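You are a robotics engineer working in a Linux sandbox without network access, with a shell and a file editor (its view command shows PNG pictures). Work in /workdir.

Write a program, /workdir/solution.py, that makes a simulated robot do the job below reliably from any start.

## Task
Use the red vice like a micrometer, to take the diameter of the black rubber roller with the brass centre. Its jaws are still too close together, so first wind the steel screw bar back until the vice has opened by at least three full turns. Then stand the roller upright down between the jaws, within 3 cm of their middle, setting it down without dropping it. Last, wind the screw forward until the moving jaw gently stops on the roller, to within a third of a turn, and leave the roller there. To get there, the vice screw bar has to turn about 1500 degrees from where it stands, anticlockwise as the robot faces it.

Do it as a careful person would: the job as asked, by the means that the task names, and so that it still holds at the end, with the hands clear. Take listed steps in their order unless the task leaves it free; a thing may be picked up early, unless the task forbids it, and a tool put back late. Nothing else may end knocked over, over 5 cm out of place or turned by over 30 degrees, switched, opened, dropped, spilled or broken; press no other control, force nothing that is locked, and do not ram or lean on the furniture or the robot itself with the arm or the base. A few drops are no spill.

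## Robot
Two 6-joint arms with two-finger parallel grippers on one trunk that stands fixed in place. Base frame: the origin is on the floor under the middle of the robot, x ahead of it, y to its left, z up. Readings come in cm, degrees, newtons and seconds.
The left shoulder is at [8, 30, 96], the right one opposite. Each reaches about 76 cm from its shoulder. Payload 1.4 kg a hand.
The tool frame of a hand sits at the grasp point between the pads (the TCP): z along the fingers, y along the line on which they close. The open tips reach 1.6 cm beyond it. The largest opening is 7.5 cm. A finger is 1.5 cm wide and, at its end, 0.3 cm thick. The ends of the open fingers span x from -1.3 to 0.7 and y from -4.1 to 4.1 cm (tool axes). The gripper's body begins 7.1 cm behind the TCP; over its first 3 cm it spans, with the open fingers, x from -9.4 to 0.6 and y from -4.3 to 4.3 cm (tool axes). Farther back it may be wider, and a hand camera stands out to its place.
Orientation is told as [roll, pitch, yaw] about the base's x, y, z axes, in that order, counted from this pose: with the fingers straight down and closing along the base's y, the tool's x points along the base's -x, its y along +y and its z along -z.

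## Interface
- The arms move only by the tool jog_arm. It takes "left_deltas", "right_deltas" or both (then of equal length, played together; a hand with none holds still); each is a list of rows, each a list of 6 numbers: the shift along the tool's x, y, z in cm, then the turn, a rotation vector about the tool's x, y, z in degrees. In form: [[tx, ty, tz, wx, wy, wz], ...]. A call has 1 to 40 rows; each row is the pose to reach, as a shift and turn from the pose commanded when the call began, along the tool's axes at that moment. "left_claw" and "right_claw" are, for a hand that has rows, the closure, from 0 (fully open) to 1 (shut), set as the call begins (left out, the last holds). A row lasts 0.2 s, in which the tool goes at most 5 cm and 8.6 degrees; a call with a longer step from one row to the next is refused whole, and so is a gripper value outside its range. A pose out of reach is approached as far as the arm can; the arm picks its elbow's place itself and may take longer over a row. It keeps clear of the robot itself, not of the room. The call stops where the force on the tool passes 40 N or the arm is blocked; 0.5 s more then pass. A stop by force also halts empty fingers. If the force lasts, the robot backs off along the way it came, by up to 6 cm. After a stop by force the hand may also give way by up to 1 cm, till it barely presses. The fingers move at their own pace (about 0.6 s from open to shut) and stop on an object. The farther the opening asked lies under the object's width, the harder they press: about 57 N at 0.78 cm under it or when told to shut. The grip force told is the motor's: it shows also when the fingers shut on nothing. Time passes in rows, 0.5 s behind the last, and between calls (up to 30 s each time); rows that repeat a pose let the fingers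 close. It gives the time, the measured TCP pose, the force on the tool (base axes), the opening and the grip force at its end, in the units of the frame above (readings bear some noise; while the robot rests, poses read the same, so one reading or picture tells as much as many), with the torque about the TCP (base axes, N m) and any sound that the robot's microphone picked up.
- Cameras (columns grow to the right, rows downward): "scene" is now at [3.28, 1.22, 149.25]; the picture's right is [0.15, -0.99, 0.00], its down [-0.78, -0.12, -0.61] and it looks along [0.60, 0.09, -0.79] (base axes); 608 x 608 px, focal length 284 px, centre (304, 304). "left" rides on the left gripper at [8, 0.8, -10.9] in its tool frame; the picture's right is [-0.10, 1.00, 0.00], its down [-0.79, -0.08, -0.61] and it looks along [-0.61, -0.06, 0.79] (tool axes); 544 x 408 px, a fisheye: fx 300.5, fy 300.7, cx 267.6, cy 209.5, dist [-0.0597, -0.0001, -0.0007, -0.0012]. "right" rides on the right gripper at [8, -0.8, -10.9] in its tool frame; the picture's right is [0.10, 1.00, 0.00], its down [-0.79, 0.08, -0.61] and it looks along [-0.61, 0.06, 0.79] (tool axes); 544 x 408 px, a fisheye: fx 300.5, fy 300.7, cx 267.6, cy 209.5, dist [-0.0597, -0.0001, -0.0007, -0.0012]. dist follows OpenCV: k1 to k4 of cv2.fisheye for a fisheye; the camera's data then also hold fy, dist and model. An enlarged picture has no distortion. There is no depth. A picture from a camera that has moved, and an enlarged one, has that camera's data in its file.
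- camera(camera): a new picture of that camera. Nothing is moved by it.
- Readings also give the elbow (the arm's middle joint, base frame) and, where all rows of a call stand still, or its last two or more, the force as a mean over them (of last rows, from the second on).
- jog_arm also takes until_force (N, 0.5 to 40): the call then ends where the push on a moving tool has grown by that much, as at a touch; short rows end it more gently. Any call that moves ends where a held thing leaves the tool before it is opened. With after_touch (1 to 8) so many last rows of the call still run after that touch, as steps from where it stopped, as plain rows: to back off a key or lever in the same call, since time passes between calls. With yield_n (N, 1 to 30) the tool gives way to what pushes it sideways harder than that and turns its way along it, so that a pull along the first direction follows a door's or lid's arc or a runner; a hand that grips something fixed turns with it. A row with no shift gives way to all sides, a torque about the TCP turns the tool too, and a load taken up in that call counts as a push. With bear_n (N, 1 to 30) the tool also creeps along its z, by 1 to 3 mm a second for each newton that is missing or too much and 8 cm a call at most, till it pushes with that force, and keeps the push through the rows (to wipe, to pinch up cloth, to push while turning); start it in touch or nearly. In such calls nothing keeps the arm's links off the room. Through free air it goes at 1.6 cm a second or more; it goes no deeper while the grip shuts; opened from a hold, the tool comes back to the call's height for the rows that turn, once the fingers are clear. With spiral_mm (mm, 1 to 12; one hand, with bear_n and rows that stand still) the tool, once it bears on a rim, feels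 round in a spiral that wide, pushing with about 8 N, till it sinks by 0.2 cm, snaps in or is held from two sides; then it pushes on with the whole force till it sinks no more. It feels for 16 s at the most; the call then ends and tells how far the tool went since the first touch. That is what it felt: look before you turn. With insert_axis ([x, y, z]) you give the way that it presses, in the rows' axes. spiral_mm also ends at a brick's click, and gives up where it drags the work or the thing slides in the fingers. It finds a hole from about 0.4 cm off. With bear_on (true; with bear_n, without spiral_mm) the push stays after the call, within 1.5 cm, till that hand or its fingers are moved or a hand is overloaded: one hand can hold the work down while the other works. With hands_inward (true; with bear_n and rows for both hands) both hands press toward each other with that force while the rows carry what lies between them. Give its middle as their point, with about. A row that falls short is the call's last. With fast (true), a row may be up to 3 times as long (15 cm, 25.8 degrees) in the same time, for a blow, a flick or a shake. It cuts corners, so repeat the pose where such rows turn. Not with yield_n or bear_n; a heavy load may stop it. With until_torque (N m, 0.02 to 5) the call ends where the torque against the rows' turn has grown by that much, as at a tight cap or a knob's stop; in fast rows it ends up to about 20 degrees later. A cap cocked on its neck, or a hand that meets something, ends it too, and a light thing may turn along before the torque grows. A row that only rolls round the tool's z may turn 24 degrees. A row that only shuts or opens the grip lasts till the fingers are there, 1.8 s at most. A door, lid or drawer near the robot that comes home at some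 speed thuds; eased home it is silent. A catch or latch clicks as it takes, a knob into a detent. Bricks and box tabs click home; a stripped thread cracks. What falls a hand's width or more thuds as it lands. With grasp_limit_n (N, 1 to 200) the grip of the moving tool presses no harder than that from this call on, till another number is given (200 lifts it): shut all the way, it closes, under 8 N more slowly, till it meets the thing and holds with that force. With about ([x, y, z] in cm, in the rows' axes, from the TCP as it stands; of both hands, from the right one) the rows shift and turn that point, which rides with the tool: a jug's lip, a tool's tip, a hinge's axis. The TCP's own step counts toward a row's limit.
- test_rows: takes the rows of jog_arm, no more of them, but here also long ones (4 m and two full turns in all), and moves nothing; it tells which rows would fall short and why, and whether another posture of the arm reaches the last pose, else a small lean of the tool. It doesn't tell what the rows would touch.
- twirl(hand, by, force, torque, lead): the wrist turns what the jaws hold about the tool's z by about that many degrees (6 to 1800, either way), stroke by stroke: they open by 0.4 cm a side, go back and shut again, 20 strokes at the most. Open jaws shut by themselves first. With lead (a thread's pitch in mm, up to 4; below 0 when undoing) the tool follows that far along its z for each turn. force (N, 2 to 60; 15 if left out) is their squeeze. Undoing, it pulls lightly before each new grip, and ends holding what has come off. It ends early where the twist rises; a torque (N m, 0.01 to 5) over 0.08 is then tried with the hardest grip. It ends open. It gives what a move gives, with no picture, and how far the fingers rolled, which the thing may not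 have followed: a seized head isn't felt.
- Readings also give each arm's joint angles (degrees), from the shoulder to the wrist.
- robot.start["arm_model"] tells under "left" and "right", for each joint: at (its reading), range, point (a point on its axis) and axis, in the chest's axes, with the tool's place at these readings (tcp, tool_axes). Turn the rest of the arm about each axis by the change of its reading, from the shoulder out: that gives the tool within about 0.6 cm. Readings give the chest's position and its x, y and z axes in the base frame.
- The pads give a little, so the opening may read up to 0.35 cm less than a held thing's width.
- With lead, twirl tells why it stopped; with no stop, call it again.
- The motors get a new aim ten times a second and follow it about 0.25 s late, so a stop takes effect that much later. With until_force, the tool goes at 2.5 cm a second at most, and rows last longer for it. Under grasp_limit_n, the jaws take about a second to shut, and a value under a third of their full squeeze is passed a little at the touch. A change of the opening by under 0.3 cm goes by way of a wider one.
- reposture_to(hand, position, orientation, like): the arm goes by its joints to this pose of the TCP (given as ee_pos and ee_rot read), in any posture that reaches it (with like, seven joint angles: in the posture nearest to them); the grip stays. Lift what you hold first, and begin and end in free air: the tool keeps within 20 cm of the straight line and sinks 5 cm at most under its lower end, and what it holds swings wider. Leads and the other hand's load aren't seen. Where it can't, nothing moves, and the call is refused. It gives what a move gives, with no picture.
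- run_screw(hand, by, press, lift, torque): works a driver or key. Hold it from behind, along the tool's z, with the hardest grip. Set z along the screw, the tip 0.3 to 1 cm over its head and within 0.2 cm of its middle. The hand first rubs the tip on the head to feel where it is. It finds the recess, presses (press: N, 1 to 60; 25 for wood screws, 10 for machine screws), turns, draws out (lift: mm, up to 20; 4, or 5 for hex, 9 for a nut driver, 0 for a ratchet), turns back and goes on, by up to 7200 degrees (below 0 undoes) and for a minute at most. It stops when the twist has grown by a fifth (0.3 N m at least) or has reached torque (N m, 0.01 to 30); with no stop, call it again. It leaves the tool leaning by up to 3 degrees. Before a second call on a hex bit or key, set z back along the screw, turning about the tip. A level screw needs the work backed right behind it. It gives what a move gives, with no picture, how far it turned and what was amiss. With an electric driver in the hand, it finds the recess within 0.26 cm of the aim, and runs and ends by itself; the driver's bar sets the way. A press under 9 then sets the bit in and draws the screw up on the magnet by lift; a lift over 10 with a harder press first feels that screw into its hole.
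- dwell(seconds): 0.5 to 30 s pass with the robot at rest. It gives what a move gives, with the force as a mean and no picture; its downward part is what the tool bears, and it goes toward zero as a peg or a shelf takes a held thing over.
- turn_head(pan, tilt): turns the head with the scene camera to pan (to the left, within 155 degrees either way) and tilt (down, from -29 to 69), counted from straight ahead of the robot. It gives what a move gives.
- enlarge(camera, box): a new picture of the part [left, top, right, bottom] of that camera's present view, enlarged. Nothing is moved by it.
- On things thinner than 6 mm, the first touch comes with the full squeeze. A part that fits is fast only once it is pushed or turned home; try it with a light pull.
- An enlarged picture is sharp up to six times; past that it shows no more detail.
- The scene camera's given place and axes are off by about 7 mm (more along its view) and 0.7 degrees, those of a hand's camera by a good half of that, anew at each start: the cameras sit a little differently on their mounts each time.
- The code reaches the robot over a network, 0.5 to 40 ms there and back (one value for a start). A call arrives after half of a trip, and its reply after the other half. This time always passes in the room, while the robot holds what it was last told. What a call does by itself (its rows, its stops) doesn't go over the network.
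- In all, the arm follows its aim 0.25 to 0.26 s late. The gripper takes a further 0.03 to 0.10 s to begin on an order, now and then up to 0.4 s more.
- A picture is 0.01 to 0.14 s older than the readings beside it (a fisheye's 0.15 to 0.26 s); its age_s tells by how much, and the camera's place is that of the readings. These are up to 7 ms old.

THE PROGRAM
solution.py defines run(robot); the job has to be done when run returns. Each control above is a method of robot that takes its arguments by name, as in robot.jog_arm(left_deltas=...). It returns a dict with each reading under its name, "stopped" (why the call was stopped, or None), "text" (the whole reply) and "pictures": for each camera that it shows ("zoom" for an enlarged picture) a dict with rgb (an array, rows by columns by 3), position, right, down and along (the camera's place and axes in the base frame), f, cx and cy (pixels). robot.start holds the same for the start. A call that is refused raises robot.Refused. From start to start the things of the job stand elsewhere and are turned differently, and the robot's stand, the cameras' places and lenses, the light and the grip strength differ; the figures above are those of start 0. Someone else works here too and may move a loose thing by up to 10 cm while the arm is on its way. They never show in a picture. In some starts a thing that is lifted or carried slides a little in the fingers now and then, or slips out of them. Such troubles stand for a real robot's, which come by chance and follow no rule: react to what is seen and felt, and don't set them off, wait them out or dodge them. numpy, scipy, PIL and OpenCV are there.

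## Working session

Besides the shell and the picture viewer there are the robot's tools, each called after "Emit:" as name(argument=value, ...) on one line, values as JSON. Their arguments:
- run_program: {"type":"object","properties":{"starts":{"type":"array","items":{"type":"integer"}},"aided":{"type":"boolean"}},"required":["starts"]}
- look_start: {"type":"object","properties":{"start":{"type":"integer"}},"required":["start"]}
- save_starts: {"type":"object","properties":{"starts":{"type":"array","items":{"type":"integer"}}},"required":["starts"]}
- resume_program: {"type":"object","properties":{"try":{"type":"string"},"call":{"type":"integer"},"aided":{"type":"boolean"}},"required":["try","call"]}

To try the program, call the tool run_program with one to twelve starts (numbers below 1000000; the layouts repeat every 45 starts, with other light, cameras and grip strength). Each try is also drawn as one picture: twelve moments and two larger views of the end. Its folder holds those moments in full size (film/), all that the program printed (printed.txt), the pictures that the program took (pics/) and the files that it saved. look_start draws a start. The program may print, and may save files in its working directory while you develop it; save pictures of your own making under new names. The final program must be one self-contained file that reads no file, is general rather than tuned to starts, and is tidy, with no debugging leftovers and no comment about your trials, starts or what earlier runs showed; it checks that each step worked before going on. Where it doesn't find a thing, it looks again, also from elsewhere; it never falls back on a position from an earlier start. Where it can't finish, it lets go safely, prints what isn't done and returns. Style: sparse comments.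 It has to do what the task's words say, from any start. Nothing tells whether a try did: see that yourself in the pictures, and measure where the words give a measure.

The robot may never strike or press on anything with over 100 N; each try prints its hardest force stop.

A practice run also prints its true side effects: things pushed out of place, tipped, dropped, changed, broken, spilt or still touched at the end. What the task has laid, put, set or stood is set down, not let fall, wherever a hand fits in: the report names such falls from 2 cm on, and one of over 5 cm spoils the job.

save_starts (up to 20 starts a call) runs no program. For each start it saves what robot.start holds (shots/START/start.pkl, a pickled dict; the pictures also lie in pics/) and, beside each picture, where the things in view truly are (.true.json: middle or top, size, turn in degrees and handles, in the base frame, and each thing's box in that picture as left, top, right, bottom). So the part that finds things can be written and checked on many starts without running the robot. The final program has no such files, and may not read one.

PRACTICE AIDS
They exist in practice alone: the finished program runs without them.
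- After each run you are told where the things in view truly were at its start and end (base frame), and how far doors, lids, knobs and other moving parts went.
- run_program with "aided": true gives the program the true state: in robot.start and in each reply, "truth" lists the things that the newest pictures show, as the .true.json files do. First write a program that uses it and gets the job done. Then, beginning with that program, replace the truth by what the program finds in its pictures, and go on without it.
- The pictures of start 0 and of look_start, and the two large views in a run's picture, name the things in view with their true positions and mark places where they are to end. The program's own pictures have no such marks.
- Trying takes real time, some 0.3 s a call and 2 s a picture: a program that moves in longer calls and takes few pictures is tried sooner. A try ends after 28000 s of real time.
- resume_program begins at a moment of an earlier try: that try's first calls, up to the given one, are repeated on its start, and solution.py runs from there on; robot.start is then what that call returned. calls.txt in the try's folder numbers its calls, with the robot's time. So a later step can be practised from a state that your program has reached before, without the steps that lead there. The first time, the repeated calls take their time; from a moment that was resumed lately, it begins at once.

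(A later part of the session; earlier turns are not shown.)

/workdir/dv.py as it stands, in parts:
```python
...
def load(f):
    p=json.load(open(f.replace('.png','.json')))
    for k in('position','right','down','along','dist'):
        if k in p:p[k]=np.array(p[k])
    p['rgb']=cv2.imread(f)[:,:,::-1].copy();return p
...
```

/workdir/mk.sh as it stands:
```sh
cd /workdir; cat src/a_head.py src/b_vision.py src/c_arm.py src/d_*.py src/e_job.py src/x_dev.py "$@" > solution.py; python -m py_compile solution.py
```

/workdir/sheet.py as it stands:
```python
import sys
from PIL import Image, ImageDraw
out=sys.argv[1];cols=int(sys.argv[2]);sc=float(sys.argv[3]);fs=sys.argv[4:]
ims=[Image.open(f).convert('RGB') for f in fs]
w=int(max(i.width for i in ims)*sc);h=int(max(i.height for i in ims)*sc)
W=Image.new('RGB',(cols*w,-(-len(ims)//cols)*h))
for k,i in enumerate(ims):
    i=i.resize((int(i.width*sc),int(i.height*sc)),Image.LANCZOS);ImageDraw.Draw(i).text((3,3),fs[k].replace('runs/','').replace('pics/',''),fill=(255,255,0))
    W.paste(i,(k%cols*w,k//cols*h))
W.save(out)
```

Emit:
run_program(starts=[231,239,242,249,259,264,265,201,210,227,235,253], aided=false)

```text
start 231: the program ran to its end; ended at 555 s after 457 calls; force stops 0; side effects: none; picture: runs/020_start231/film.png
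truly, at the start (base frame, cm): vice screw bar middle [39.7, -24.0, 89.6], turned to 2880.0 degrees (shut 0.0, open 200.0); bumper roller middle [77.8, -20.3, 88.9], turned -161.0 degrees; vice jaw middle [47.2, -24.0, 92.0], slid to 4.8 (shut 0.0, open 8.0); belt pulley middle [61.0, 58.8, 86.3], turned -93.0 degrees; drive shaft middle [74.1, 14.9, 86.2], turned -89.0 degrees; runout gauge zero button middle [80.4, 38.7, 95.0], slid to -0.0 (shut 0.0, open 0.4)
truly, at the end (base frame, cm): vice screw bar middle [39.5, -24.0, 89.6], turned to 3010.5 degrees (shut 0.0, open 200.0); bumper roller middle [49.2, -24.1, 95.1], turned -146.0 degrees; vice jaw middle [46.9, -24.0, 92.0], slid to 5.02 (shut 0.0, open 8.0)
truly, parts that move: vice screw bar turns from 0 (shut) to 200 (open) degrees: 2880 at the start, 2880 to 4323.3 on the way, 3010.5 at the end; vice jaw slides from 0 (shut) to 80 (open) mm: 48 at the start, 48 to 72.1 on the way, 50.2 at the end; runout gauge zero button slides from 0 (shut) to 4 (open) mm: -0 at the start, -0 to -0 on the way, -0 at the end; demagnetiser hold button slides from 0 (shut) to 4 (open) mm: -0 at the start, -0 to -0 on the way, -0 at the end; air press left button slides from 0 (shut) to 4 (open) mm: -0 at the start, -0 to -0 on the way, -0 at the end
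The roller's diameter is 5.2 cm.

start 239: the program ran to its end; ended at 538 s after 442 calls; force stops 0; side effects: none; picture: runs/020_start239/film.png
truly, at the start (base frame, cm): vice screw bar middle [50.0, 0.9, 89.6], turned to 2880.0 degrees (shut 0.0, open 200.0); bumper roller middle [70.4, -16.8, 88.9], turned -138.0 degrees; vice jaw middle [55.3, -4.4, 92.0], slid to 4.8 (shut 0.0, open 8.0); bushed bracket middle [31.3, -45.0, 86.7], turned -131.0 degrees; pressed-in bush middle [31.1, -45.3, 87.7], slid to 0.0 (shut 0.0, open 1.0); air press left button middle [48.2, -48.2, 88.6], slid to -0.0 (shut 0.0, open 0.4); bushed bracket middle [20.0, -56.3, 86.7], turned -129.0 degrees
truly, at the end (base frame, cm): vice screw bar middle [49.8, 1.1, 89.6], turned to 3012.4 degrees (shut 0.0, open 200.0); bumper roller middle [56.7, -5.8, 95.1], turned -169.0 degrees; vice jaw middle [55.1, -4.2, 92.0], slid to 5.02 (shut 0.0, open 8.0); pressed-in bush middle [19.8, -56.6, 87.7], slid to 0.0 (shut 0.0, open 1.0); pressed-in bush middle [31.1, -45.3, 87.7], slid to 0.0 (shut 0.0, open 1.0); bushed bracket middle [20.0, -56.3, 86.7], turned -129.0 degrees; bushed bracket middle [31.3, -45.0, 86.7], turned -131.0 degrees; air press pressure dial middle [26.9, -67.9, 89.1], turned to 0.0 degrees (shut 0.0, open 120.0); pressed-in bearing middle [9.2, -68.6, 87.6], slid to 0.0 (shut 0.0, open 0.8); idler pulley middle [9.2, -68.6, 86.3], turned -135.0 degrees; air press left button middle [48.2, -48.2, 88.6], slid to -0.0 (shut 0.0, open 0.4); air press right button middle [19.9, -76.5, 88.6], slid to -0.0 (shut 0.0, open 0.4); air press ram middle [43.1, -71.4, 106.9], slid to -0.0 (shut 0.0, open 8.7)
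truly, parts that move: vice screw bar turns from 0 (shut) to 200 (open) degrees: 2880 at the start, 2880 to 4321.4 on the way, 3012.4 at the end; vice jaw slides from 0 (shut) to 80 (open) mm: 48 at the start, 48 to 72 on the way, 50.2 at the end; pressed-in bush slides from 0 (shut) to 10 (open) mm: 0 at the start, 0 to 0 on the way, 0 at the end; air press left button slides from 0 (shut) to 4 (open) mm: -0 at the start, -0 to -0 on the way, -0 at the end; pressed-in bearing slides from 0 (shut) to 8 (open) mm: 0 at the start, 0 to 0 on the way, 0 at the end; air press ram slides from 0 (shut) to 87 (open) mm: -0 at the start, -0 to -0 on the way, -0 at the end; air press pressure dial turns from 0 (shut) to 120 (open) degrees: 0 at the start, 0 to 0 on the way, 0 at the end; air press right button slides from 0 (shut) to 4 (open) mm: -0 at the start, -0 to -0 on the way, -0 at the end
The roller's diameter is 5.2 cm.

start 242: the program ran to its end; ended at 592 s after 487 calls; force stops 0; side effects: none; picture: runs/020_start242/film.png
truly, at the start (base frame, cm): vice screw bar middle [39.7, -24.0, 89.6], turned to 2880.0 degrees (shut 0.0, open 200.0); bumper roller middle [77.4, -16.7, 88.9], turned 20.0 degrees; vice jaw middle [47.2, -24.0, 92.0], slid to 4.8 (shut 0.0, open 8.0); drive shaft middle [66.3, 14.9, 86.2], turned -89.0 degrees; belt pulley middle [61.0, 58.8, 86.3], turned -93.0 degrees; drive shaft middle [74.5, 15.1, 86.2], turned -86.0 degrees; runout gauge zero button middle [80.4, 38.7, 95.0], slid to -0.0 (shut 0.0, open 0.4)
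truly, at the end (base frame, cm): vice screw bar middle [39.5, -24.0, 89.6], turned to 3012.5 degrees (shut 0.0, open 200.0); bumper roller middle [49.2, -24.1, 95.1], turned 34.0 degrees; vice jaw middle [46.9, -24.0, 92.0], slid to 5.02 (shut 0.0, open 8.0)
truly, parts that move: vice screw bar turns from 0 (shut) to 200 (open) degrees: 2880 at the start, 2880 to 4321.1 on the way, 3012.5 at the end; vice jaw slides from 0 (shut) to 80 (open) mm: 48 at the start, 48 to 72 on the way, 50.2 at the end; runout gauge zero button slides from 0 (shut) to 4 (open) mm: -0 at the start, -0 to -0 on the way, -0 at the end; pressed-in bush slides from 0 (shut) to 10 (open) mm: 0 at the start, 0 to 0 on the way, 0 at the end; demagnetiser hold button slides from 0 (shut) to 4 (open) mm: -0 at the start, -0 to -0 on the way, -0 at the end; air press left button slides from 0 (shut) to 4 (open) mm: -0 at the start, -0 to -0 on the way, -0 at the end
The roller's diameter is 5.2 cm.

start 249: the program ran to its end; ended at 608 s after 476 calls; force stops 0; side effects: none; picture: runs/020_start249/film.png
truly, at the start (base frame, cm): vice screw bar middle [39.7, -29.0, 89.6], turned to 2880.0 degrees (shut 0.0, open 200.0); bumper roller middle [70.1, -27.2, 88.9], turned 87.0 degrees; vice jaw middle [47.2, -29.0, 92.0], slid to 4.8 (shut 0.0, open 8.0); belt pulley middle [61.0, 53.8, 86.3], turned -93.0 degrees; drive shaft middle [65.8, 9.9, 86.2], turned -89.0 degrees; drive shaft middle [73.9, 10.1, 86.2], turned -86.0 degrees; bushed bracket middle [59.0, -74.7, 86.7], turned -86.0 degrees; runout gauge zero button middle [80.4, 33.7, 95.0], slid to -0.0 (shut 0.0, open 0.4); belt pulley middle [60.8, 65.9, 86.3], turned -87.0 degrees; pressed-in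 bush middle [59.0, -75.0, 87.7], slid to 0.0 (shut 0.0, open 1.0)
truly, at the end (base frame, cm): vice screw bar middle [39.5, -29.0, 89.6], turned to 3010.1 degrees (shut 0.0, open 200.0); bumper roller middle [49.2, -29.1, 95.1], turned 124.0 degrees; vice jaw middle [46.9, -29.0, 92.0], slid to 5.02 (shut 0.0, open 8.0)
truly, parts that move: vice screw bar turns from 0 (shut) to 200 (open) degrees: 2880 at the start, 2880 to 4319.3 on the way, 3010.1 at the end; vice jaw slides from 0 (shut) to 80 (open) mm: 48 at the start, 48 to 72 on the way, 50.2 at the end; runout gauge zero button slides from 0 (shut) to 4 (open) mm: -0 at the start, -0 to -0 on the way, -0 at the end; pressed-in bush slides from 0 (shut) to 10 (open) mm: 0 at the start, 0 to 0 on the way, 0 at the end; demagnetiser hold button slides from 0 (shut) to 4 (open) mm: -0 at the start, -0 to -0 on the way, -0 at the end; air press left button slides from 0 (shut) to 4 (open) mm: -0 at the start, -0 to -0 on the way, -0 at the end
The roller's diameter is 5.2 cm.

start 259: the program ran to its end; ended at 614 s after 450 calls; force stops 0; side effects: none; picture: runs/020_start259/film.png
truly, at the start (base frame, cm): vice screw bar middle [39.7, -29.0, 89.6], turned to 2880.0 degrees (shut 0.0, open 200.0); bumper roller middle [70.0, -24.9, 88.9], turned 101.0 degrees; vice jaw middle [47.2, -29.0, 92.0], slid to 4.8 (shut 0.0, open 8.0); belt pulley middle [61.0, 53.8, 86.3], turned -93.0 degrees; drive shaft middle [62.1, 5.8, 86.2], turned -89.0 degrees; drive shaft middle [70.2, 6.0, 86.2], turned -86.0 degrees; bushed bracket middle [59.0, -74.7, 86.7], turned -86.0 degrees; runout gauge zero button middle [80.4, 33.7, 95.0], slid to -0.0 (shut 0.0, open 0.4); belt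 pulley middle [60.8, 65.9, 86.3], turned -87.0 degrees; pressed-in bush middle [59.0, -75.0, 87.7], slid to 0.0 (shut 0.0, open 1.0); runout gauge power switch middle [79.9, 49.3, 95.0], turned to 90.0 degrees (shut 0.0, open 90.0)
truly, at the end (base frame, cm): vice screw bar middle [39.5, -29.0, 89.6], turned to 3016.1 degrees (shut 0.0, open 200.0); bumper roller middle [49.2, -29.0, 95.1], turned 142.0 degrees; vice jaw middle [46.9, -29.0, 92.0], slid to 5.03 (shut 0.0, open 8.0); belt pulley middle [61.0, 53.8, 86.3], turned -93.0 degrees
truly, parts that move: vice screw bar turns from 0 (shut) to 200 (open) degrees: 2880 at the start, 2880 to 4325.3 on the way, 3016.1 at the end; vice jaw slides from 0 (shut) to 80 (open) mm: 48 at the start, 48 to 72.1 on the way, 50.3 at the end; runout gauge zero button slides from 0 (shut) to 4 (open) mm: -0 at the start, -0 to -0 on the way, -0 at the end; pressed-in bush slides from 0 (shut) to 10 (open) mm: 0 at the start, 0 to 0 on the way, 0 at the end; runout gauge power switch turns from 0 (shut) to 90 (open) degrees: 90 at the start, 90 to 90 on the way, 90 at the end; demagnetiser hold button slides from 0 (shut) to 4 (open) mm: -0 at the start, -0 to -0 on the way, -0 at the end; air press left button slides from 0 (shut) to 4 (open) mm: -0 at the start, -0 to -0 on the way, -0 at the end
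The roller's diameter is 5.2 cm.

start 264: the program ran to its end; ended at 607 s after 483 calls; force stops 0; side effects: none; picture: runs/020_start264/film.png
truly, at the start (base frame, cm): vice screw bar middle [48.6, 7.6, 89.6], turned to 2880.0 degrees (shut 0.0, open 200.0); bumper roller middle [75.8, 37.2, 88.9], turned 134.0 degrees; vice jaw middle [53.9, 12.8, 92.0], slid to 4.8 (shut 0.0, open 8.0); drive shaft middle [40.0, 54.0, 86.2], turned -44.0 degrees; drive shaft middle [45.5, 59.8, 86.2], turned -41.0 degrees; demagnetiser hold button middle [61.1, 61.1, 89.3], slid to -0.0 (shut 0.0, open 0.4)
truly, at the end (base frame, cm): vice screw bar middle [48.4, 7.4, 89.6], turned to 3014.1 degrees (shut 0.0, open 200.0); bumper roller middle [55.4, 14.2, 95.1], turned 169.0 degrees; vice jaw middle [53.7, 12.7, 92.0], slid to 5.02 (shut 0.0, open 8.0); drive shaft middle [40.0, 54.0, 86.2], turned -44.0 degrees; drive shaft middle [45.5, 59.8, 86.2], turned -41.0 degrees; runout gauge zero button middle [33.0, 80.7, 95.0], slid to -0.0 (shut 0.0, open 0.4); runout gauge power switch middle [21.6, 91.4, 95.0], turned to 90.0 degrees (shut 0.0, open 90.0)
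truly, parts that move: vice screw bar turns from 0 (shut) to 200 (open) degrees: 2880 at the start, 2880 to 4326.3 on the way, 3014.1 at the end; vice jaw slides from 0 (shut) to 80 (open) mm: 48 at the start, 48 to 72.1 on the way, 50.2 at the end; demagnetiser hold button slides from 0 (shut) to 4 (open) mm: -0 at the start, -0 to -0 on the way, -0 at the end; runout gauge zero button slides from 0 (shut) to 4 (open) mm: -0 at the start, -0 to -0 on the way, -0 at the end; runout gauge power switch turns from 0 (shut) to 90 (open) degrees: 90 at the start, 90 to 90 on the way, 90 at the end; air press left button slides from 0 (shut) to 4 (open) mm: -0 at the start, -0 to -0 on the way, -0 at the end; pressed-in bush slides from 0 (shut) to 10 (open) mm: 0 at the start, 0 to 0 on the way, 0 at the end
The roller's diameter is 5.2 cm.

start 265: the program ran to its end; ended at 606 s after 443 calls; force stops 0; side effects: none; picture: runs/020_start265/film.png
truly, at the start (base frame, cm): vice screw bar middle [39.7, -29.0, 89.6], turned to 2880.0 degrees (shut 0.0, open 200.0); bumper roller middle [69.8, -26.9, 88.9], turned -5.0 degrees; vice jaw middle [47.2, -29.0, 92.0], slid to 4.8 (shut 0.0, open 8.0); belt pulley middle [61.0, 53.8, 86.3], turned -93.0 degrees; drive shaft middle [66.4, 9.9, 86.2], turned -89.0 degrees; drive shaft middle [74.5, 10.1, 86.2], turned -86.0 degrees; runout gauge zero button middle [80.4, 33.7, 95.0], slid to -0.0 (shut 0.0, open 0.4); bushed bracket middle [59.0, -74.7, 86.7], turned -86.0 degrees; belt pulley middle [60.8, 65.9, 86.3], turned -87.0 degrees; pressed-in bush middle [59.0, -75.0, 87.7], slid to 0.0 (shut 0.0, open 1.0); runout gauge power switch middle [79.9, 49.3, 95.0], turned to 90.0 degrees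 (shut 0.0, open 90.0)
truly, at the end (base frame, cm): vice screw bar middle [39.5, -29.0, 89.6], turned to 3006.0 degrees (shut 0.0, open 200.0); bumper roller middle [49.2, -29.1, 95.1], turned 34.0 degrees; vice jaw middle [46.9, -29.0, 92.0], slid to 5.01 (shut 0.0, open 8.0); belt pulley middle [61.0, 53.8, 86.3], turned -93.0 degrees
truly, parts that move: vice screw bar turns from 0 (shut) to 200 (open) degrees: 2880 at the start, 2880 to 4321 on the way, 3006 at the end; vice jaw slides from 0 (shut) to 80 (open) mm: 48 at the start, 48 to 72 on the way, 50.1 at the end; runout gauge zero button slides from 0 (shut) to 4 (open) mm: -0 at the start, -0 to -0 on the way, -0 at the end; pressed-in bush slides from 0 (shut) to 10 (open) mm: 0 at the start, 0 to 0 on the way, 0 at the end; runout gauge power switch turns from 0 (shut) to 90 (open) degrees: 90 at the start, 90 to 90 on the way, 90 at the end; air press left button slides from 0 (shut) to 4 (open) mm: -0 at the start, -0 to -0 on the way, -0 at the end; demagnetiser hold button slides from 0 (shut) to 4 (open) mm: -0 at the start, -0 to -0 on the way, -0 at the end
The roller's diameter is 5.2 cm.

start 201: the program ran to its end; ended at 548 s after 453 calls; force stops 0; side effects: none; picture: runs/020_start201/film.png
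truly, at the start (base frame, cm): vice screw bar middle [50.0, 0.9, 89.6], turned to 2880.0 degrees (shut 0.0, open 200.0); bumper roller middle [76.7, -19.6, 88.9], turned -116.0 degrees; vice jaw middle [55.3, -4.4, 92.0], slid to 4.8 (shut 0.0, open 8.0); bushed bracket middle [31.3, -45.0, 86.7], turned -131.0 degrees; pressed-in bush middle [31.1, -45.3, 87.7], slid to 0.0 (shut 0.0, open 1.0); air press left button middle [48.2, -48.2, 88.6], slid to -0.0 (shut 0.0, open 0.4); bushed bracket middle [20.0, -56.3, 86.7], turned -129.0 degrees; pressed-in bush middle [19.8, -56.6, 87.7], slid to 0.0 (shut 0.0, open 1.0); air press pressure dial middle [26.9, -67.9, 89.1], turned to 0.0 degrees (shut 0.0, open 120.0)
truly, at the end (base frame, cm): vice screw bar middle [49.8, 1.1, 89.6], turned to 3012.1 degrees (shut 0.0, open 200.0); bumper roller middle [56.7, -5.8, 95.1], turned -165.0 degrees; vice jaw middle [55.1, -4.2, 92.0], slid to 5.02 (shut 0.0, open 8.0); pressed-in bush middle [19.8, -56.6, 87.7], slid to 0.0 (shut 0.0, open 1.0); bushed bracket middle [20.0, -56.3, 86.7], turned -129.0 degrees; pressed-in bush middle [31.1, -45.3, 87.7], slid to 0.0 (shut 0.0, open 1.0); bushed bracket middle [31.3, -45.0, 86.7], turned -131.0 degrees; air press pressure dial middle [26.9, -67.9, 89.1], turned to 0.0 degrees (shut 0.0, open 120.0); pressed-in bearing middle [9.2, -68.6, 87.6], slid to 0.0 (shut 0.0, open 0.8); idler pulley middle [9.2, -68.6, 86.3], turned -135.0 degrees; air press right button middle [19.9, -76.5, 88.6], slid to -0.0 (shut 0.0, open 0.4); air press ram middle [43.1, -71.4, 106.9], slid to -0.0 (shut 0.0, open 8.7); air press left button middle [48.2, -48.2, 88.6], slid to -0.0 (shut 0.0, open 0.4)
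truly, parts that move: vice screw bar turns from 0 (shut) to 200 (open) degrees: 2880 at the start, 2880 to 4321.6 on the way, 3012.1 at the end; vice jaw slides from 0 (shut) to 80 (open) mm: 48 at the start, 48 to 72 on the way, 50.2 at the end; pressed-in bush slides from 0 (shut) to 10 (open) mm: 0 at the start, 0 to 0 on the way, 0 at the end; air press left button slides from 0 (shut) to 4 (open) mm: -0 at the start, -0 to -0 on the way, -0 at the end; air press pressure dial turns from 0 (shut) to 120 (open) degrees: 0 at the start, 0 to 0 on the way, 0 at the end; air press ram slides from 0 (shut) to 87 (open) mm: -0 at the start, -0 to -0 on the way, -0 at the end; pressed-in bearing slides from 0 (shut) to 8 (open) mm: 0 at the start, 0 to 0 on the way, 0 at the end; air press right button slides from 0 (shut) to 4 (open) mm: -0 at the start, -0 to -0 on the way, -0 at the end
The roller's diameter is 5.2 cm.

start 210: the program ran to its end; ended at 566 s after 457 calls; force stops 0; side effects: none; picture: runs/020_start210/film.png
truly, at the start (base frame, cm): vice screw bar middle [39.7, -24.0, 89.6], turned to 2880.0 degrees (shut 0.0, open 200.0); bumper roller middle [71.6, -20.5, 88.9], turned 103.0 degrees; vice jaw middle [47.2, -24.0, 92.0], slid to 4.8 (shut 0.0, open 8.0); drive shaft middle [65.2, 14.9, 86.2], turned -89.0 degrees; belt pulley middle [61.0, 58.8, 86.3], turned -93.0 degrees; drive shaft middle [73.3, 15.1, 86.2], turned -86.0 degrees; runout gauge zero button middle [80.4, 38.7, 95.0], slid to -0.0 (shut 0.0, open 0.4)
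truly, at the end (base frame, cm): vice screw bar middle [39.5, -24.0, 89.6], turned to 3015.5 degrees (shut 0.0, open 200.0); bumper roller middle [49.2, -23.8, 95.1], turned 56.0 degrees; vice jaw middle [46.9, -24.0, 92.0], slid to 5.03 (shut 0.0, open 8.0)
truly, parts that move: vice screw bar turns from 0 (shut) to 200 (open) degrees: 2880 at the start, 2880 to 4320.9 on the way, 3015.5 at the end; vice jaw slides from 0 (shut) to 80 (open) mm: 48 at the start, 48 to 72 on the way, 50.3 at the end; runout gauge zero button slides from 0 (shut) to 4 (open) mm: -0 at the start, -0 to -0 on the way, -0 at the end; demagnetiser hold button slides from 0 (shut) to 4 (open) mm: -0 at the start, -0 to -0 on the way, -0 at the end; air press left button slides from 0 (shut) to 4 (open) mm: -0 at the start, -0 to -0 on the way, -0 at the end; pressed-in bush slides from 0 (shut) to 10 (open) mm: 0 at the start, 0 to 0 on the way, 0 at the end
The roller's diameter is 5.2 cm.

start 227: the program ran to its end; ended at 539 s after 446 calls; force stops 0; side effects: none; picture: runs/020_start227/film.png
truly, at the start (base frame, cm): vice screw bar middle [48.6, 0.5, 89.6], turned to 2880.0 degrees (shut 0.0, open 200.0); bumper roller middle [67.5, 23.3, 88.9], turned 23.0 degrees; vice jaw middle [53.9, 5.8, 92.0], slid to 4.8 (shut 0.0, open 8.0); drive shaft middle [39.7, 41.1, 86.2], turned -44.0 degrees; drive shaft middle [45.3, 47.0, 86.2], turned -41.0 degrees; demagnetiser hold button middle [61.1, 54.0, 89.3], slid to -0.0 (shut 0.0, open 0.4); runout gauge zero button middle [33.0, 73.6, 95.0], slid to -0.0 (shut 0.0, open 0.4)
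truly, at the end (base frame, cm): vice screw bar middle [48.4, 0.3, 89.6], turned to 3014.8 degrees (shut 0.0, open 200.0); bumper roller middle [55.5, 7.1, 95.1], turned 56.0 degrees; vice jaw middle [53.7, 5.6, 92.0], slid to 5.02 (shut 0.0, open 8.0); drive shaft middle [39.7, 41.1, 86.2], turned -44.0 degrees; drive shaft middle [45.3, 47.0, 86.2], turned -41.0 degrees; demagnetiser hold button middle [61.1, 54.0, 89.3], slid to -0.0 (shut 0.0, open 0.4)
truly, parts that move: vice screw bar turns from 0 (shut) to 200 (open) degrees: 2880 at the start, 2880 to 4330.3 on the way, 3014.8 at the end; vice jaw slides from 0 (shut) to 80 (open) mm: 48 at the start, 48 to 72.2 on the way, 50.2 at the end; demagnetiser hold button slides from 0 (shut) to 4 (open) mm: -0 at the start, -0 to -0 on the way, -0 at the end; runout gauge zero button slides from 0 (shut) to 4 (open) mm: -0 at the start, -0 to -0 on the way, -0 at the end; runout gauge power switch turns from 0 (shut) to 90 (open) degrees: 90 at the start, 90 to 90 on the way, 90 at the end; air press left button slides from 0 (shut) to 4 (open) mm: -0 at the start, -0 to -0 on the way, -0 at the end; pressed-in bush slides from 0 (shut) to 10 (open) mm: 0 at the start, 0 to 0 on the way, 0 at the end
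The roller's diameter is 5.2 cm.

start 235: the program ran to its end; ended at 539 s after 448 calls; force stops 0; side effects: none; picture: runs/020_start235/film.png
truly, at the start (base frame, cm): vice screw bar middle [55.6, -6.6, 89.6], turned to 2880.0 degrees (shut 0.0, open 200.0); bumper roller middle [70.2, 17.5, 88.9], turned -154.0 degrees; vice jaw middle [60.9, -1.3, 92.0], slid to 4.8 (shut 0.0, open 8.0); drive shaft middle [46.7, 34.1, 86.2], turned -44.0 degrees; drive shaft middle [52.3, 40.0, 86.2], turned -41.0 degrees; demagnetiser hold button middle [68.2, 47.0, 89.3], slid to -0.0 (shut 0.0, open 0.4)
truly, at the end (base frame, cm): vice screw bar middle [55.5, -6.8, 89.6], turned to 3019.1 degrees (shut 0.0, open 200.0); bumper roller middle [62.4, 0.2, 95.1], turned -128.0 degrees; vice jaw middle [60.8, -1.5, 92.0], slid to 5.03 (shut 0.0, open 8.0); belt pulley middle [12.2, 67.1, 86.3], turned -48.0 degrees; runout gauge zero button middle [40.1, 66.5, 95.0], slid to -0.0 (shut 0.0, open 0.4); drive shaft middle [46.7, 34.1, 86.2], turned -44.0 degrees; drive shaft middle [52.3, 40.0, 86.2], turned -41.0 degrees
truly, parts that move: vice screw bar turns from 0 (shut) to 200 (open) degrees: 2880 at the start, 2880 to 4325.4 on the way, 3019.1 at the end; vice jaw slides from 0 (shut) to 80 (open) mm: 48 at the start, 48 to 72.1 on the way, 50.3 at the end; demagnetiser hold button slides from 0 (shut) to 4 (open) mm: -0 at the start, -0 to -0 on the way, -0 at the end; runout gauge power switch turns from 0 (shut) to 90 (open) degrees: 90 at the start, 90 to 90 on the way, 90 at the end; runout gauge zero button slides from 0 (shut) to 4 (open) mm: -0 at the start, -0 to -0 on the way, -0 at the end; air press left button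 slides from 0 (shut) to 4 (open) mm: -0 at the start, -0 to -0 on the way, -0 at the end
The roller's diameter is 5.2 cm.

start 253: the program ran to its end; ended at 553 s after 444 calls; force stops 0; side effects: none; picture: runs/020_start253/film.png
truly, at the start (base frame, cm): vice screw bar middle [55.6, -6.6, 89.6], turned to 2880.0 degrees (shut 0.0, open 200.0); bumper roller middle [73.3, 19.0, 88.9], turned 64.0 degrees; vice jaw middle [60.9, -1.3, 92.0], slid to 4.8 (shut 0.0, open 8.0); drive shaft middle [52.0, 44.8, 86.2], turned -44.0 degrees; drive shaft middle [57.6, 50.7, 86.2], turned -41.0 degrees; demagnetiser hold button middle [68.2, 47.0, 89.3], slid to -0.0 (shut 0.0, open 0.4)
truly, at the end (base frame, cm): vice screw bar middle [55.5, -6.7, 89.6], turned to 3016.1 degrees (shut 0.0, open 200.0); bumper roller middle [62.3, 0.3, 95.1], turned 79.0 degrees; vice jaw middle [60.8, -1.5, 92.0], slid to 5.03 (shut 0.0, open 8.0); belt pulley middle [12.2, 67.1, 86.3], turned -48.0 degrees; runout gauge zero button middle [40.1, 66.5, 95.0], slid to -0.0 (shut 0.0, open 0.4); drive shaft middle [52.0, 44.8, 86.2], turned -44.0 degrees; drive shaft middle [57.6, 50.7, 86.2], turned -41.0 degrees
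truly, parts that move: vice screw bar turns from 0 (shut) to 200 (open) degrees: 2880 at the start, 2880 to 4324.4 on the way, 3016.1 at the end; vice jaw slides from 0 (shut) to 80 (open) mm: 48 at the start, 48 to 72.1 on the way, 50.3 at the end; demagnetiser hold button slides from 0 (shut) to 4 (open) mm: -0 at the start, -0 to -0 on the way, -0 at the end; runout gauge zero button slides from 0 (shut) to 4 (open) mm: -0 at the start, -0 to -0 on the way, -0 at the end; runout gauge power switch turns from 0 (shut) to 90 (open) degrees: 90 at the start, 90 to 90 on the way, 90 at the end; air press left button slides from 0 (shut) to 4 (open) mm: -0 at the start, -0 to -0 on the way, -0 at the end; pressed-in bush slides from 0 (shut) to 10 (open) mm: 0 at the start, 0 to 0 on the way, 0 at the end
The roller's diameter is 5.2 cm.
```

View /workdir/runs/020_start265/film.png

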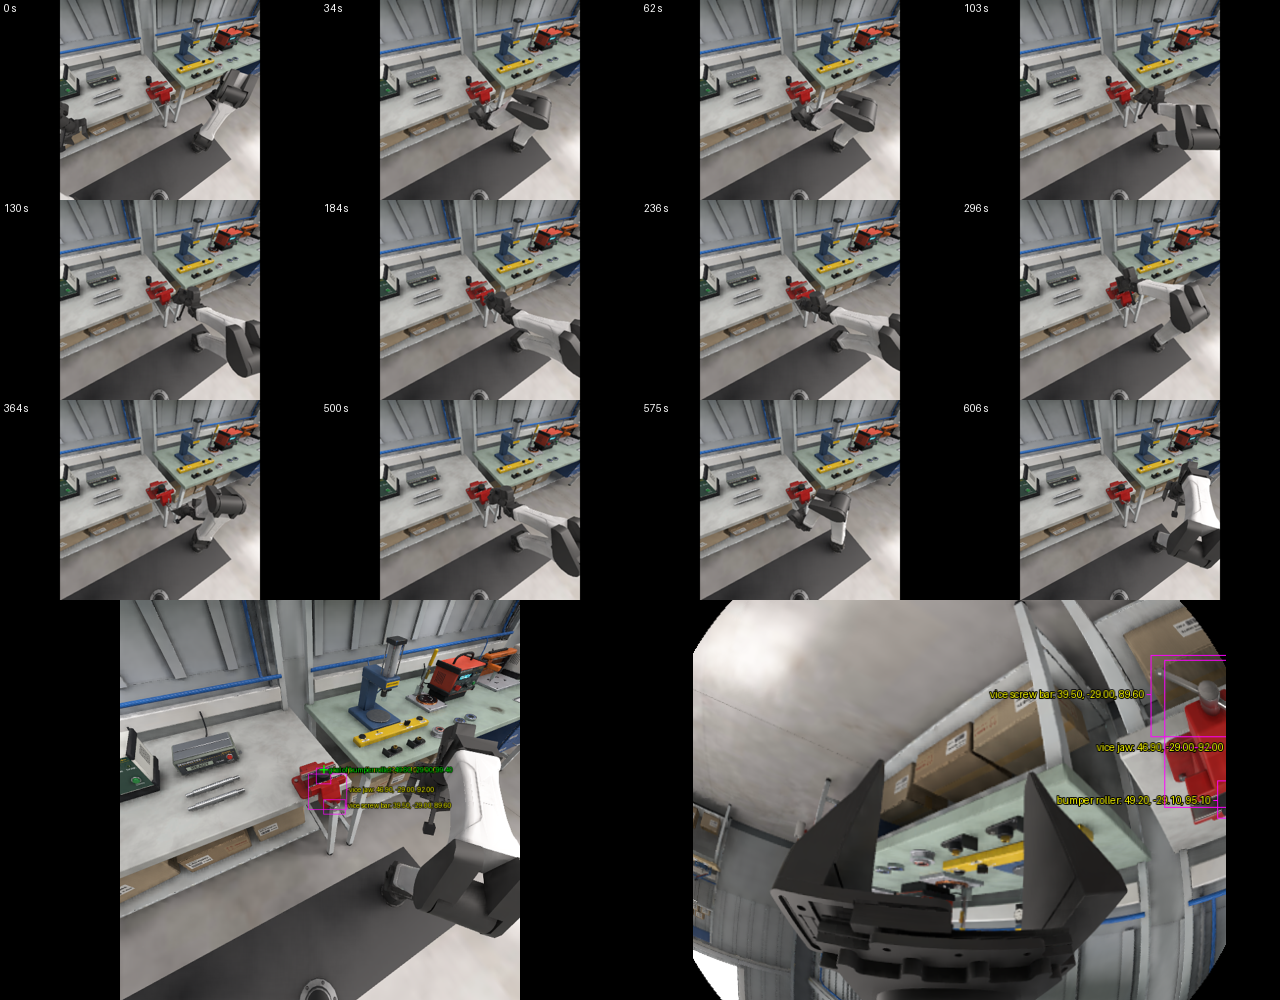

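```bash
cd /workdir && ls runs/020_start265 runs/020_start265/film && for d in runs/020_*; do echo $d $(ls $d/pics | grep -c png) $(cat $d/printed.txt | head -3); done
```

```text
runs/020_start265:
calls.txt
film
film.png
pics
printed.txt
solution.py

runs/020_start265/film:
00_0s.png
01_34s.png
02_62s.png
03_103s.png
04_130s.png
05_184s.png
06_236s.png
07_296s.png
08_364s.png
09_500s.png
10_575s.png
11_606s.png
runs/020_start201 50 The roller's diameter is 5.2 cm.
runs/020_start210 50 The roller's diameter is 5.2 cm.
runs/020_start227 50 The roller's diameter is 5.2 cm.
runs/020_start231 50 The roller's diameter is 5.2 cm.
runs/020_start235 50 The roller's diameter is 5.2 cm.
runs/020_start239 50 The roller's diameter is 5.2 cm.
runs/020_start242 51 The roller's diameter is 5.2 cm.
runs/020_start249 52 The roller's diameter is 5.2 cm.
runs/020_start253 50 The roller's diameter is 5.2 cm.
runs/020_start259 50 The roller's diameter is 5.2 cm.
runs/020_start264 56 The roller's diameter is 5.2 cm.
runs/020_start265 50 The roller's diameter is 5.2 cm.
```

```bash
cd /workdir && head -5 runs/020_start264/calls.txt | cut -c1-200; for s in 264 249 242 265; do echo == $s; grep -n "camera\|enlarge\|grasp_limit\|turn_head" runs/020_start$s/calls.txt | cut -c1-60 | awk '{printf "%s | ", $0} END {print ""}' | sed 's/  */ /g' | cut -c1-2600; done
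```

```text
1 1.4 s jog_arm
2 3.9 s jog_arm
3 5.0 s jog_arm
4 7.4 s jog_arm
5 7.4 s camera
== 264
5:5 7.4 s camera | 6:6 7.5 s enlarge | 10:10 17.3 s camera | 14:14 27.0 s camera | 28:28 46.2 s camera | 46:46 68.8 s camera | 64:64 92.1 s camera | 82:82 115.3 s camera | 100:100 138.3 s camera | 118:118 161.1 s camera | 136:136 183.5 s camera | 154:154 206.3 s camera | 167:167 219.2 s camera | 170:170 227.4 s camera | 171:171 227.5 s enlarge | 172:172 227.7 s camera | 173:173 227.8 s enlarge | 177:177 234.4 s camera | 183:183 241.2 s camera | 189:189 245.8 s camera | 198:198 252.3 s camera | 201:201 259.3 s camera | 202:202 259.3 s enlarge | 206:206 265.9 s camera | 212:212 273.2 s camera | 219:219 278.8 s camera | 228:228 285.6 s camera | 244:244 304.3 s camera | 247:247 307.1 s camera | 251:251 310.4 s camera | 267:267 327.8 s camera | 268:268 327.9 s enlarge | 272:272 338.6 s camera | 276:276 348.1 s camera | 292:292 368.6 s camera | 310:310 391.2 s camera | 329:329 414.6 s camera | 347:347 437.0 s camera | 365:365 459.9 s camera | 383:383 482.4 s camera | 401:401 505.0 s camera | 424:424 531.1 s camera | 440:440 544.4 s camera | 443:443 553.1 s camera | 444:444 553.2 s enlarge | 448:448 562.0 s camera | 452:452 571.7 s camera | 465:465 589.0 s camera | 477:477 599.0 s camera | 480:480 606.9 s camera | 481:481 607.0 s enlarge | 482:482 607.3 s camera | 483:483 607.4 s enlarge | 
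== 249
5:5 7.7 s camera | 6:6 7.8 s enlarge | 10:10 15.5 s camera | 14:14 28.7 s camera | 28:28 46.2 s camera | 46:46 70.8 s camera | 64:64 94.7 s camera | 82:82 119.1 s camera | 99:99 143.3 s camera | 117:117 168.0 s camera | 135:135 192.9 s camera | 152:152 216.6 s camera | 167:167 234.1 s camera | 170:170 241.3 s camera | 171:171 241.3 s enlarge | 172:172 241.6 s camera | 173:173 241.7 s enlarge | 177:177 247.5 s camera | 185:185 256.0 s camera | 189:189 258.9 s camera | 193:193 261.9 s camera | 205:205 276.6 s camera | 209:209 280.2 s camera | 214:214 284.3 s camera | 227:227 298.4 s camera | 228:228 298.4 s enlarge | 232:232 309.5 s camera | 236:236 318.6 s camera | 241:241 322.5 s camera | 246:246 327.9 s camera | 259:259 341.6 s camera | 280:280 364.4 s camera | 302:302 388.5 s camera | 323:323 412.1 s camera | 344:344 435.4 s camera | 365:365 459.0 s camera | 385:385 481.4 s camera | 406:406 504.9 s camera | 433:433 530.4 s camera | 437:437 542.7 s camera | 438:438 542.8 s enlarge | 443:443 557.2 s camera | 447:447 568.2 s camera | 459:459 585.7 s camera | 469:469 595.5 s camera | 473:473 607.4 s camera | 474:474 607.4 s enlarge | 475:475 607.7 s camera | 476:476 607.8 s enlarge | 
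== 242
5:5 7.3 s camera | 6:6 7.3 s enlarge | 10:10 15.0 s camera | 14:14 28.3 s camera | 26:26 43.8 s camera | 45:45 68.0 s camera | 64:64 92.8 s camera | 83:83 117.7 s camera | 102:102 142.5 s camera | 121:121 166.8 s camera | 140:140 191.2 s camera | 159:159 215.9 s camera | 177:177 234.1 s camera | 191:191 245.7 s camera | 194:194 253.2 s camera | 195:195 253.3 s enlarge | 196:196 253.6 s camera | 197:197 253.6 s enlarge | 201:201 259.2 s camera | 208:208 267.1 s camera | 215:215 272.4 s camera | 223:223 278.5 s camera | 240:240 298.0 s camera | 244:244 302.4 s camera | 249:249 306.4 s camera | 263:263 321.0 s camera | 264:264 321.1 s enlarge | 268:268 332.4 s camera | 272:272 342.8 s camera | 284:284 355.3 s camera | 303:303 376.8 s camera | 322:322 397.8 s camera | 341:341 419.0 s camera | 361:361 440.4 s camera | 381:381 462.0 s camera | 399:399 482.5 s camera | 419:419 504.9 s camera | 445:445 528.7 s camera | 448:448 539.3 s camera | 449:449 539.3 s enlarge | 453:453 546.1 s camera | 457:457 557.8 s camera | 469:469 573.4 s camera | 481:481 586.6 s camera | 484:484 591.3 s camera | 485:485 591.3 s enlarge | 486:486 591.6 s camera | 487:487 591.6 s enlarge | 
== 265
5:5 7.7 s camera | 6:6 7.8 s enlarge | 10:10 16.1 s camera | 14:14 28.8 s camera | 27:27 46.4 s camera | 46:46 73.2 s camera | 64:64 98.8 s camera | 82:82 124.0 s camera | 100:100 149.3 s camera | 117:117 174.5 s camera | 135:135 200.1 s camera | 153:153 225.6 s camera | 168:168 243.2 s camera | 171:171 250.0 s camera | 172:172 250.1 s enlarge | 173:173 250.4 s camera | 174:174 250.4 s enlarge | 178:178 256.3 s camera | 183:183 262.5 s camera | 187:187 265.3 s camera | 190:190 267.7 s camera | 205:205 284.4 s camera | 209:209 288.0 s camera | 214:214 292.1 s camera | 227:227 307.0 s camera | 228:228 307.1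 s enlarge | 232:232 316.6 s camera | 236:236 328.5 s camera | 250:250 346.5 s camera | 268:268 370.9 s camera | 286:286 395.4 s camera | 304:304 420.2 s camera | 322:322 445.1 s camera | 340:340 469.7 s camera | 358:358 494.2 s camera | 377:377 519.9 s camera | 398:398 541.0 s camera | 401:401 546.1 s camera | 402:402 546.2 s enlarge | 406:406 553.4 s camera | 410:410 566.2 s camera | 424:424 585.0 s camera | 437:437 599.9 s camera | 440:440 605.4 s camera | 441:441 605.5 s enlarge | 442:442 605.8 s camera | 443:443 605.8 s enlarge | 
```

```bash
cd /workdir && ls runs/020_start264/pics/*.png | sed -n '17,32p'; python sheet.py v/a.png 4 0.6 $(ls runs/020_start264/pics/*.png | sed -n '17,32p')
```

```text
runs/020_start264/pics/199_scene.png
runs/020_start264/pics/200_zoom.png
runs/020_start264/pics/201_scene.png
runs/020_start264/pics/202_zoom.png
runs/020_start264/pics/206_left.png
runs/020_start264/pics/213_left.png
runs/020_start264/pics/219_left.png
runs/020_start264/pics/228_left.png
runs/020_start264/pics/232_scene.png
runs/020_start264/pics/233_zoom.png
runs/020_start264/pics/237_left.png
runs/020_start264/pics/244_left.png
runs/020_start264/pics/251_left.png
runs/020_start264/pics/260_left.png
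runs/020_start264/pics/278_left.png
runs/020_start264/pics/281_left.png
```

View /workdir/v/a.png

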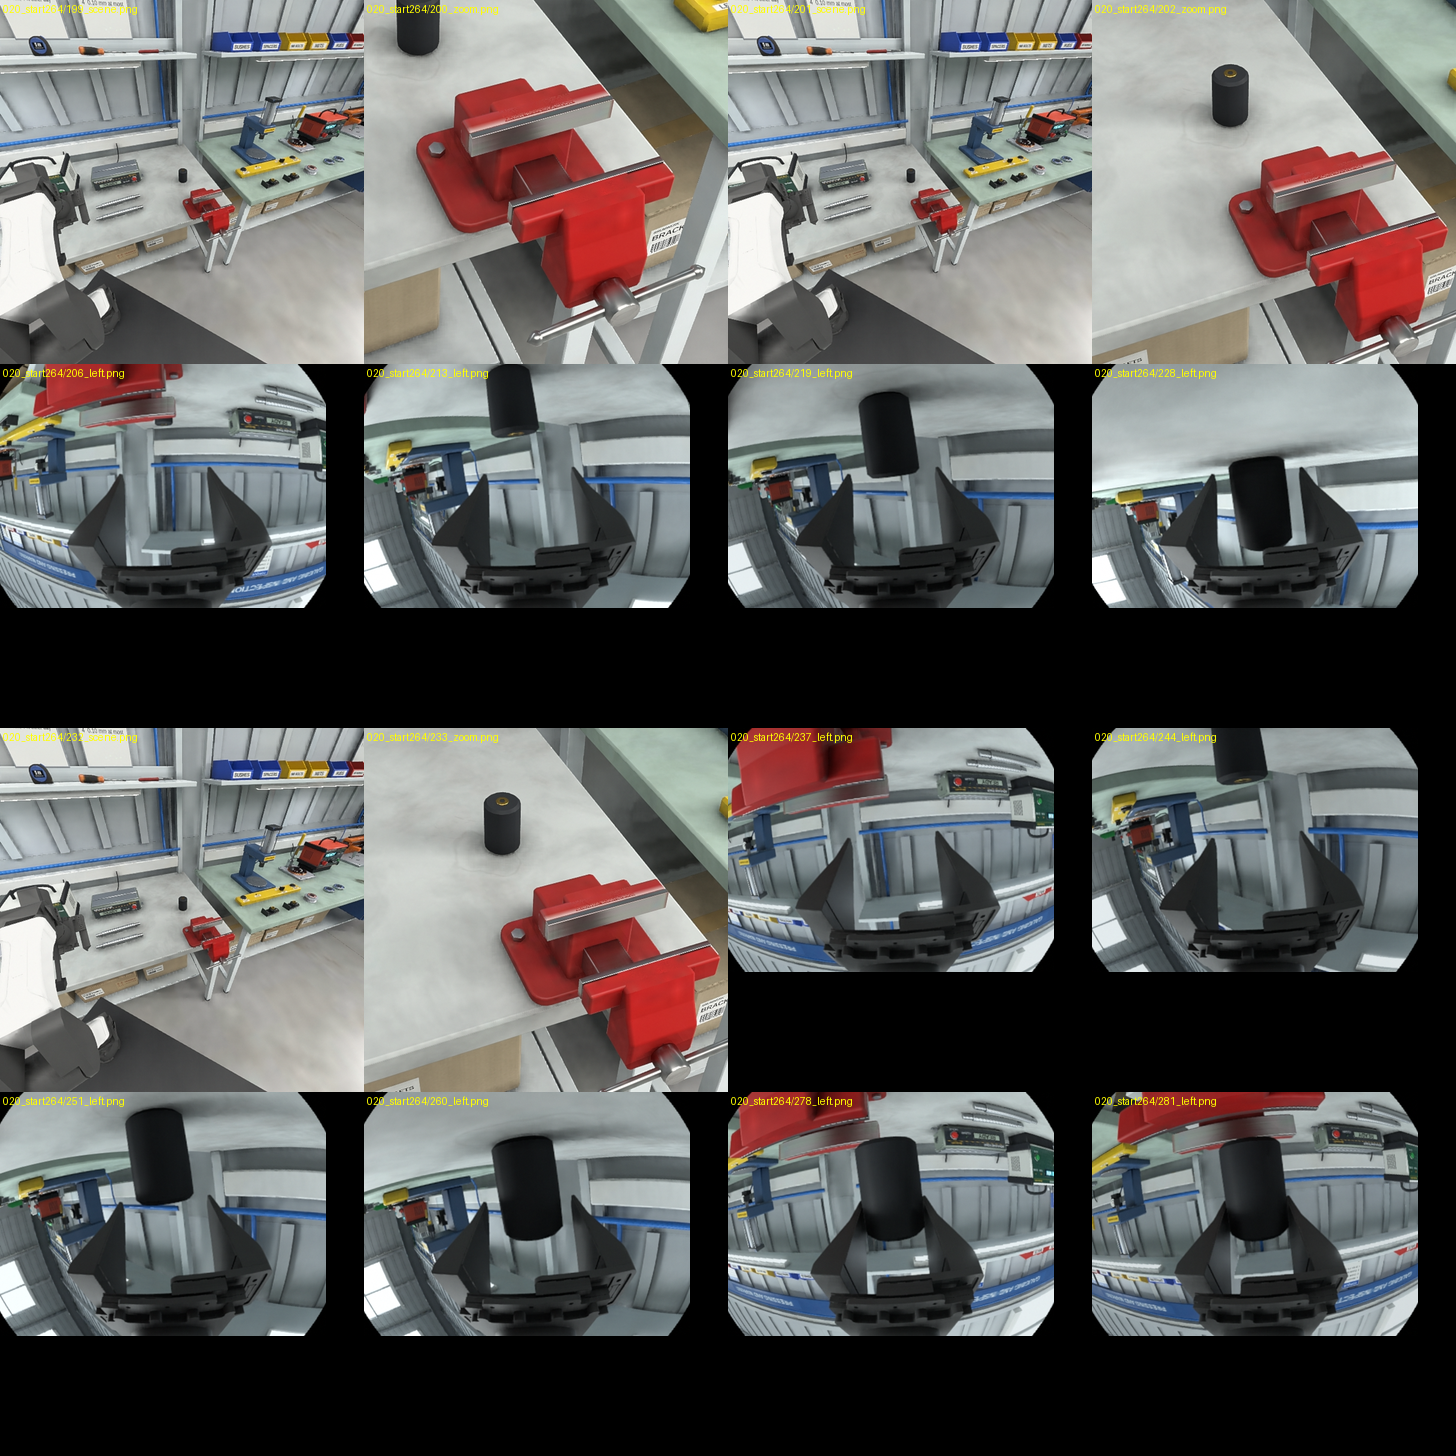

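```bash
cd /workdir && python - <<'EOF'
import json,numpy as np
np.set_printoptions(precision=2,suppress=True)
for n in (213,219,228,244,251,260):
    j=json.load(open(f'runs/020_start264/pics/{n}_left.json'))
    if n==213: print(j.keys())
    a=np.array(j['along']);print(n,np.array(j['position']),a,np.degrees(np.arcsin(a[2])).round(1),np.array(j['right']))
EOF
sed -n 186,202p runs/020_start264/calls.txt; ls runs/020_start264/pics | head -8
```

```text
dict_keys(['position', 'right', 'down', 'along', 'f', 'cx', 'cy', 'fy', 'dist', 'model', 'age_s'])
213 [59.09 36.78 95.47] [1.   0.04 0.09] 4.9 [-0.05  0.99  0.11]
219 [61.43 35.89 91.4 ] [1.   0.04 0.08] 4.3 [-0.05  0.99  0.11]
228 [63.36 36.08 90.73] [0.99 0.04 0.14] 7.8 [-0.06  0.99  0.11]
244 [60.27 36.79 95.65] [0.99 0.04 0.16] 9.3 [-0.05  0.99  0.11]
251 [62.46 36.03 90.05] [0.98 0.03 0.17] 9.7 [-0.06  0.99  0.12]
260 [63.82 36.23 87.5 ] [0.99 0.03 0.17] 9.6 [-0.05  0.99  0.12]
186 243.9 s jog_arm
187 244.7 s jog_arm
188 245.7 s dwell
189 245.8 s camera
190 246.8 s jog_arm
191 247.5 s jog_arm
192 248.3 s jog_arm
193 249.0 s jog_arm
194 249.7 s jog_arm
195 250.5 s jog_arm
196 251.2 s jog_arm
197 252.3 s dwell
198 252.3 s camera
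199 255.1 s jog_arm
200 259.2 s jog_arm
201 259.3 s camera
202 259.3 s enlarge
000_left.json
000_left.png
000_right.json
000_right.png
000_scene.json
000_scene.png
006_scene.json
006_scene.png
```

```bash
cd /workdir && sh mk.sh && cat summ.py dd.py
```

```text
import sys,glob,re
for d in sorted(glob.glob(f'runs/{sys.argv[1]}_*'),key=lambda d:int(d.split('start')[1])):
    L=open(d+'/log.txt').read().splitlines()
    g=lambda k:[l for l in L if l.startswith(k)]
    rs=[(l.split()[2],l.split()[-1]) for l in g('read_screw')]
    print(d[5:],'L%d'%(int(d.split('start')[1])%45),'notes',len(g('NOTE')),'stops',len(g('STOPPED')),'badsight',len(g('sight False')),rs)
    print('     rollers',[re.sub(' +',' ',l[l.rindex('['):]) for l in g('roller ')],'inhand',[re.sub(' +',' ',l[8:l.index(']',l.index(']')+1)+7]) for l in g('in hand') if max(abs(float(x)) for x in l[9:l.index(']')].split())>.35 or float(l[l.index(']',l.index(']')+1)+1:].split()[0])<.75])
    for l in g('TROUBLE'): print('    ',l)
    p=open(d+'/printed.txt').read().strip()
    if 'Not' in p or 'Error' in p: print('    ',p[-300:])
import json,sys,numpy as np
np.set_printoptions(precision=1,suppress=True,linewidth=200)
d=sys.argv[1];lo,hi=int(sys.argv[2]),int(sys.argv[3])
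calls=[l.split() for l in open(d+'/calls.txt') if 'jog_arm' in l]
rows=[json.loads(l) for l in open(d+'/dump.txt')]
for c,r in zip(calls,rows):
    if lo<=int(c[0])<=hi: print(c[0],c[1],r[0][0],np.array(r[1]),np.array(r[2]),r[3],r[4])
```

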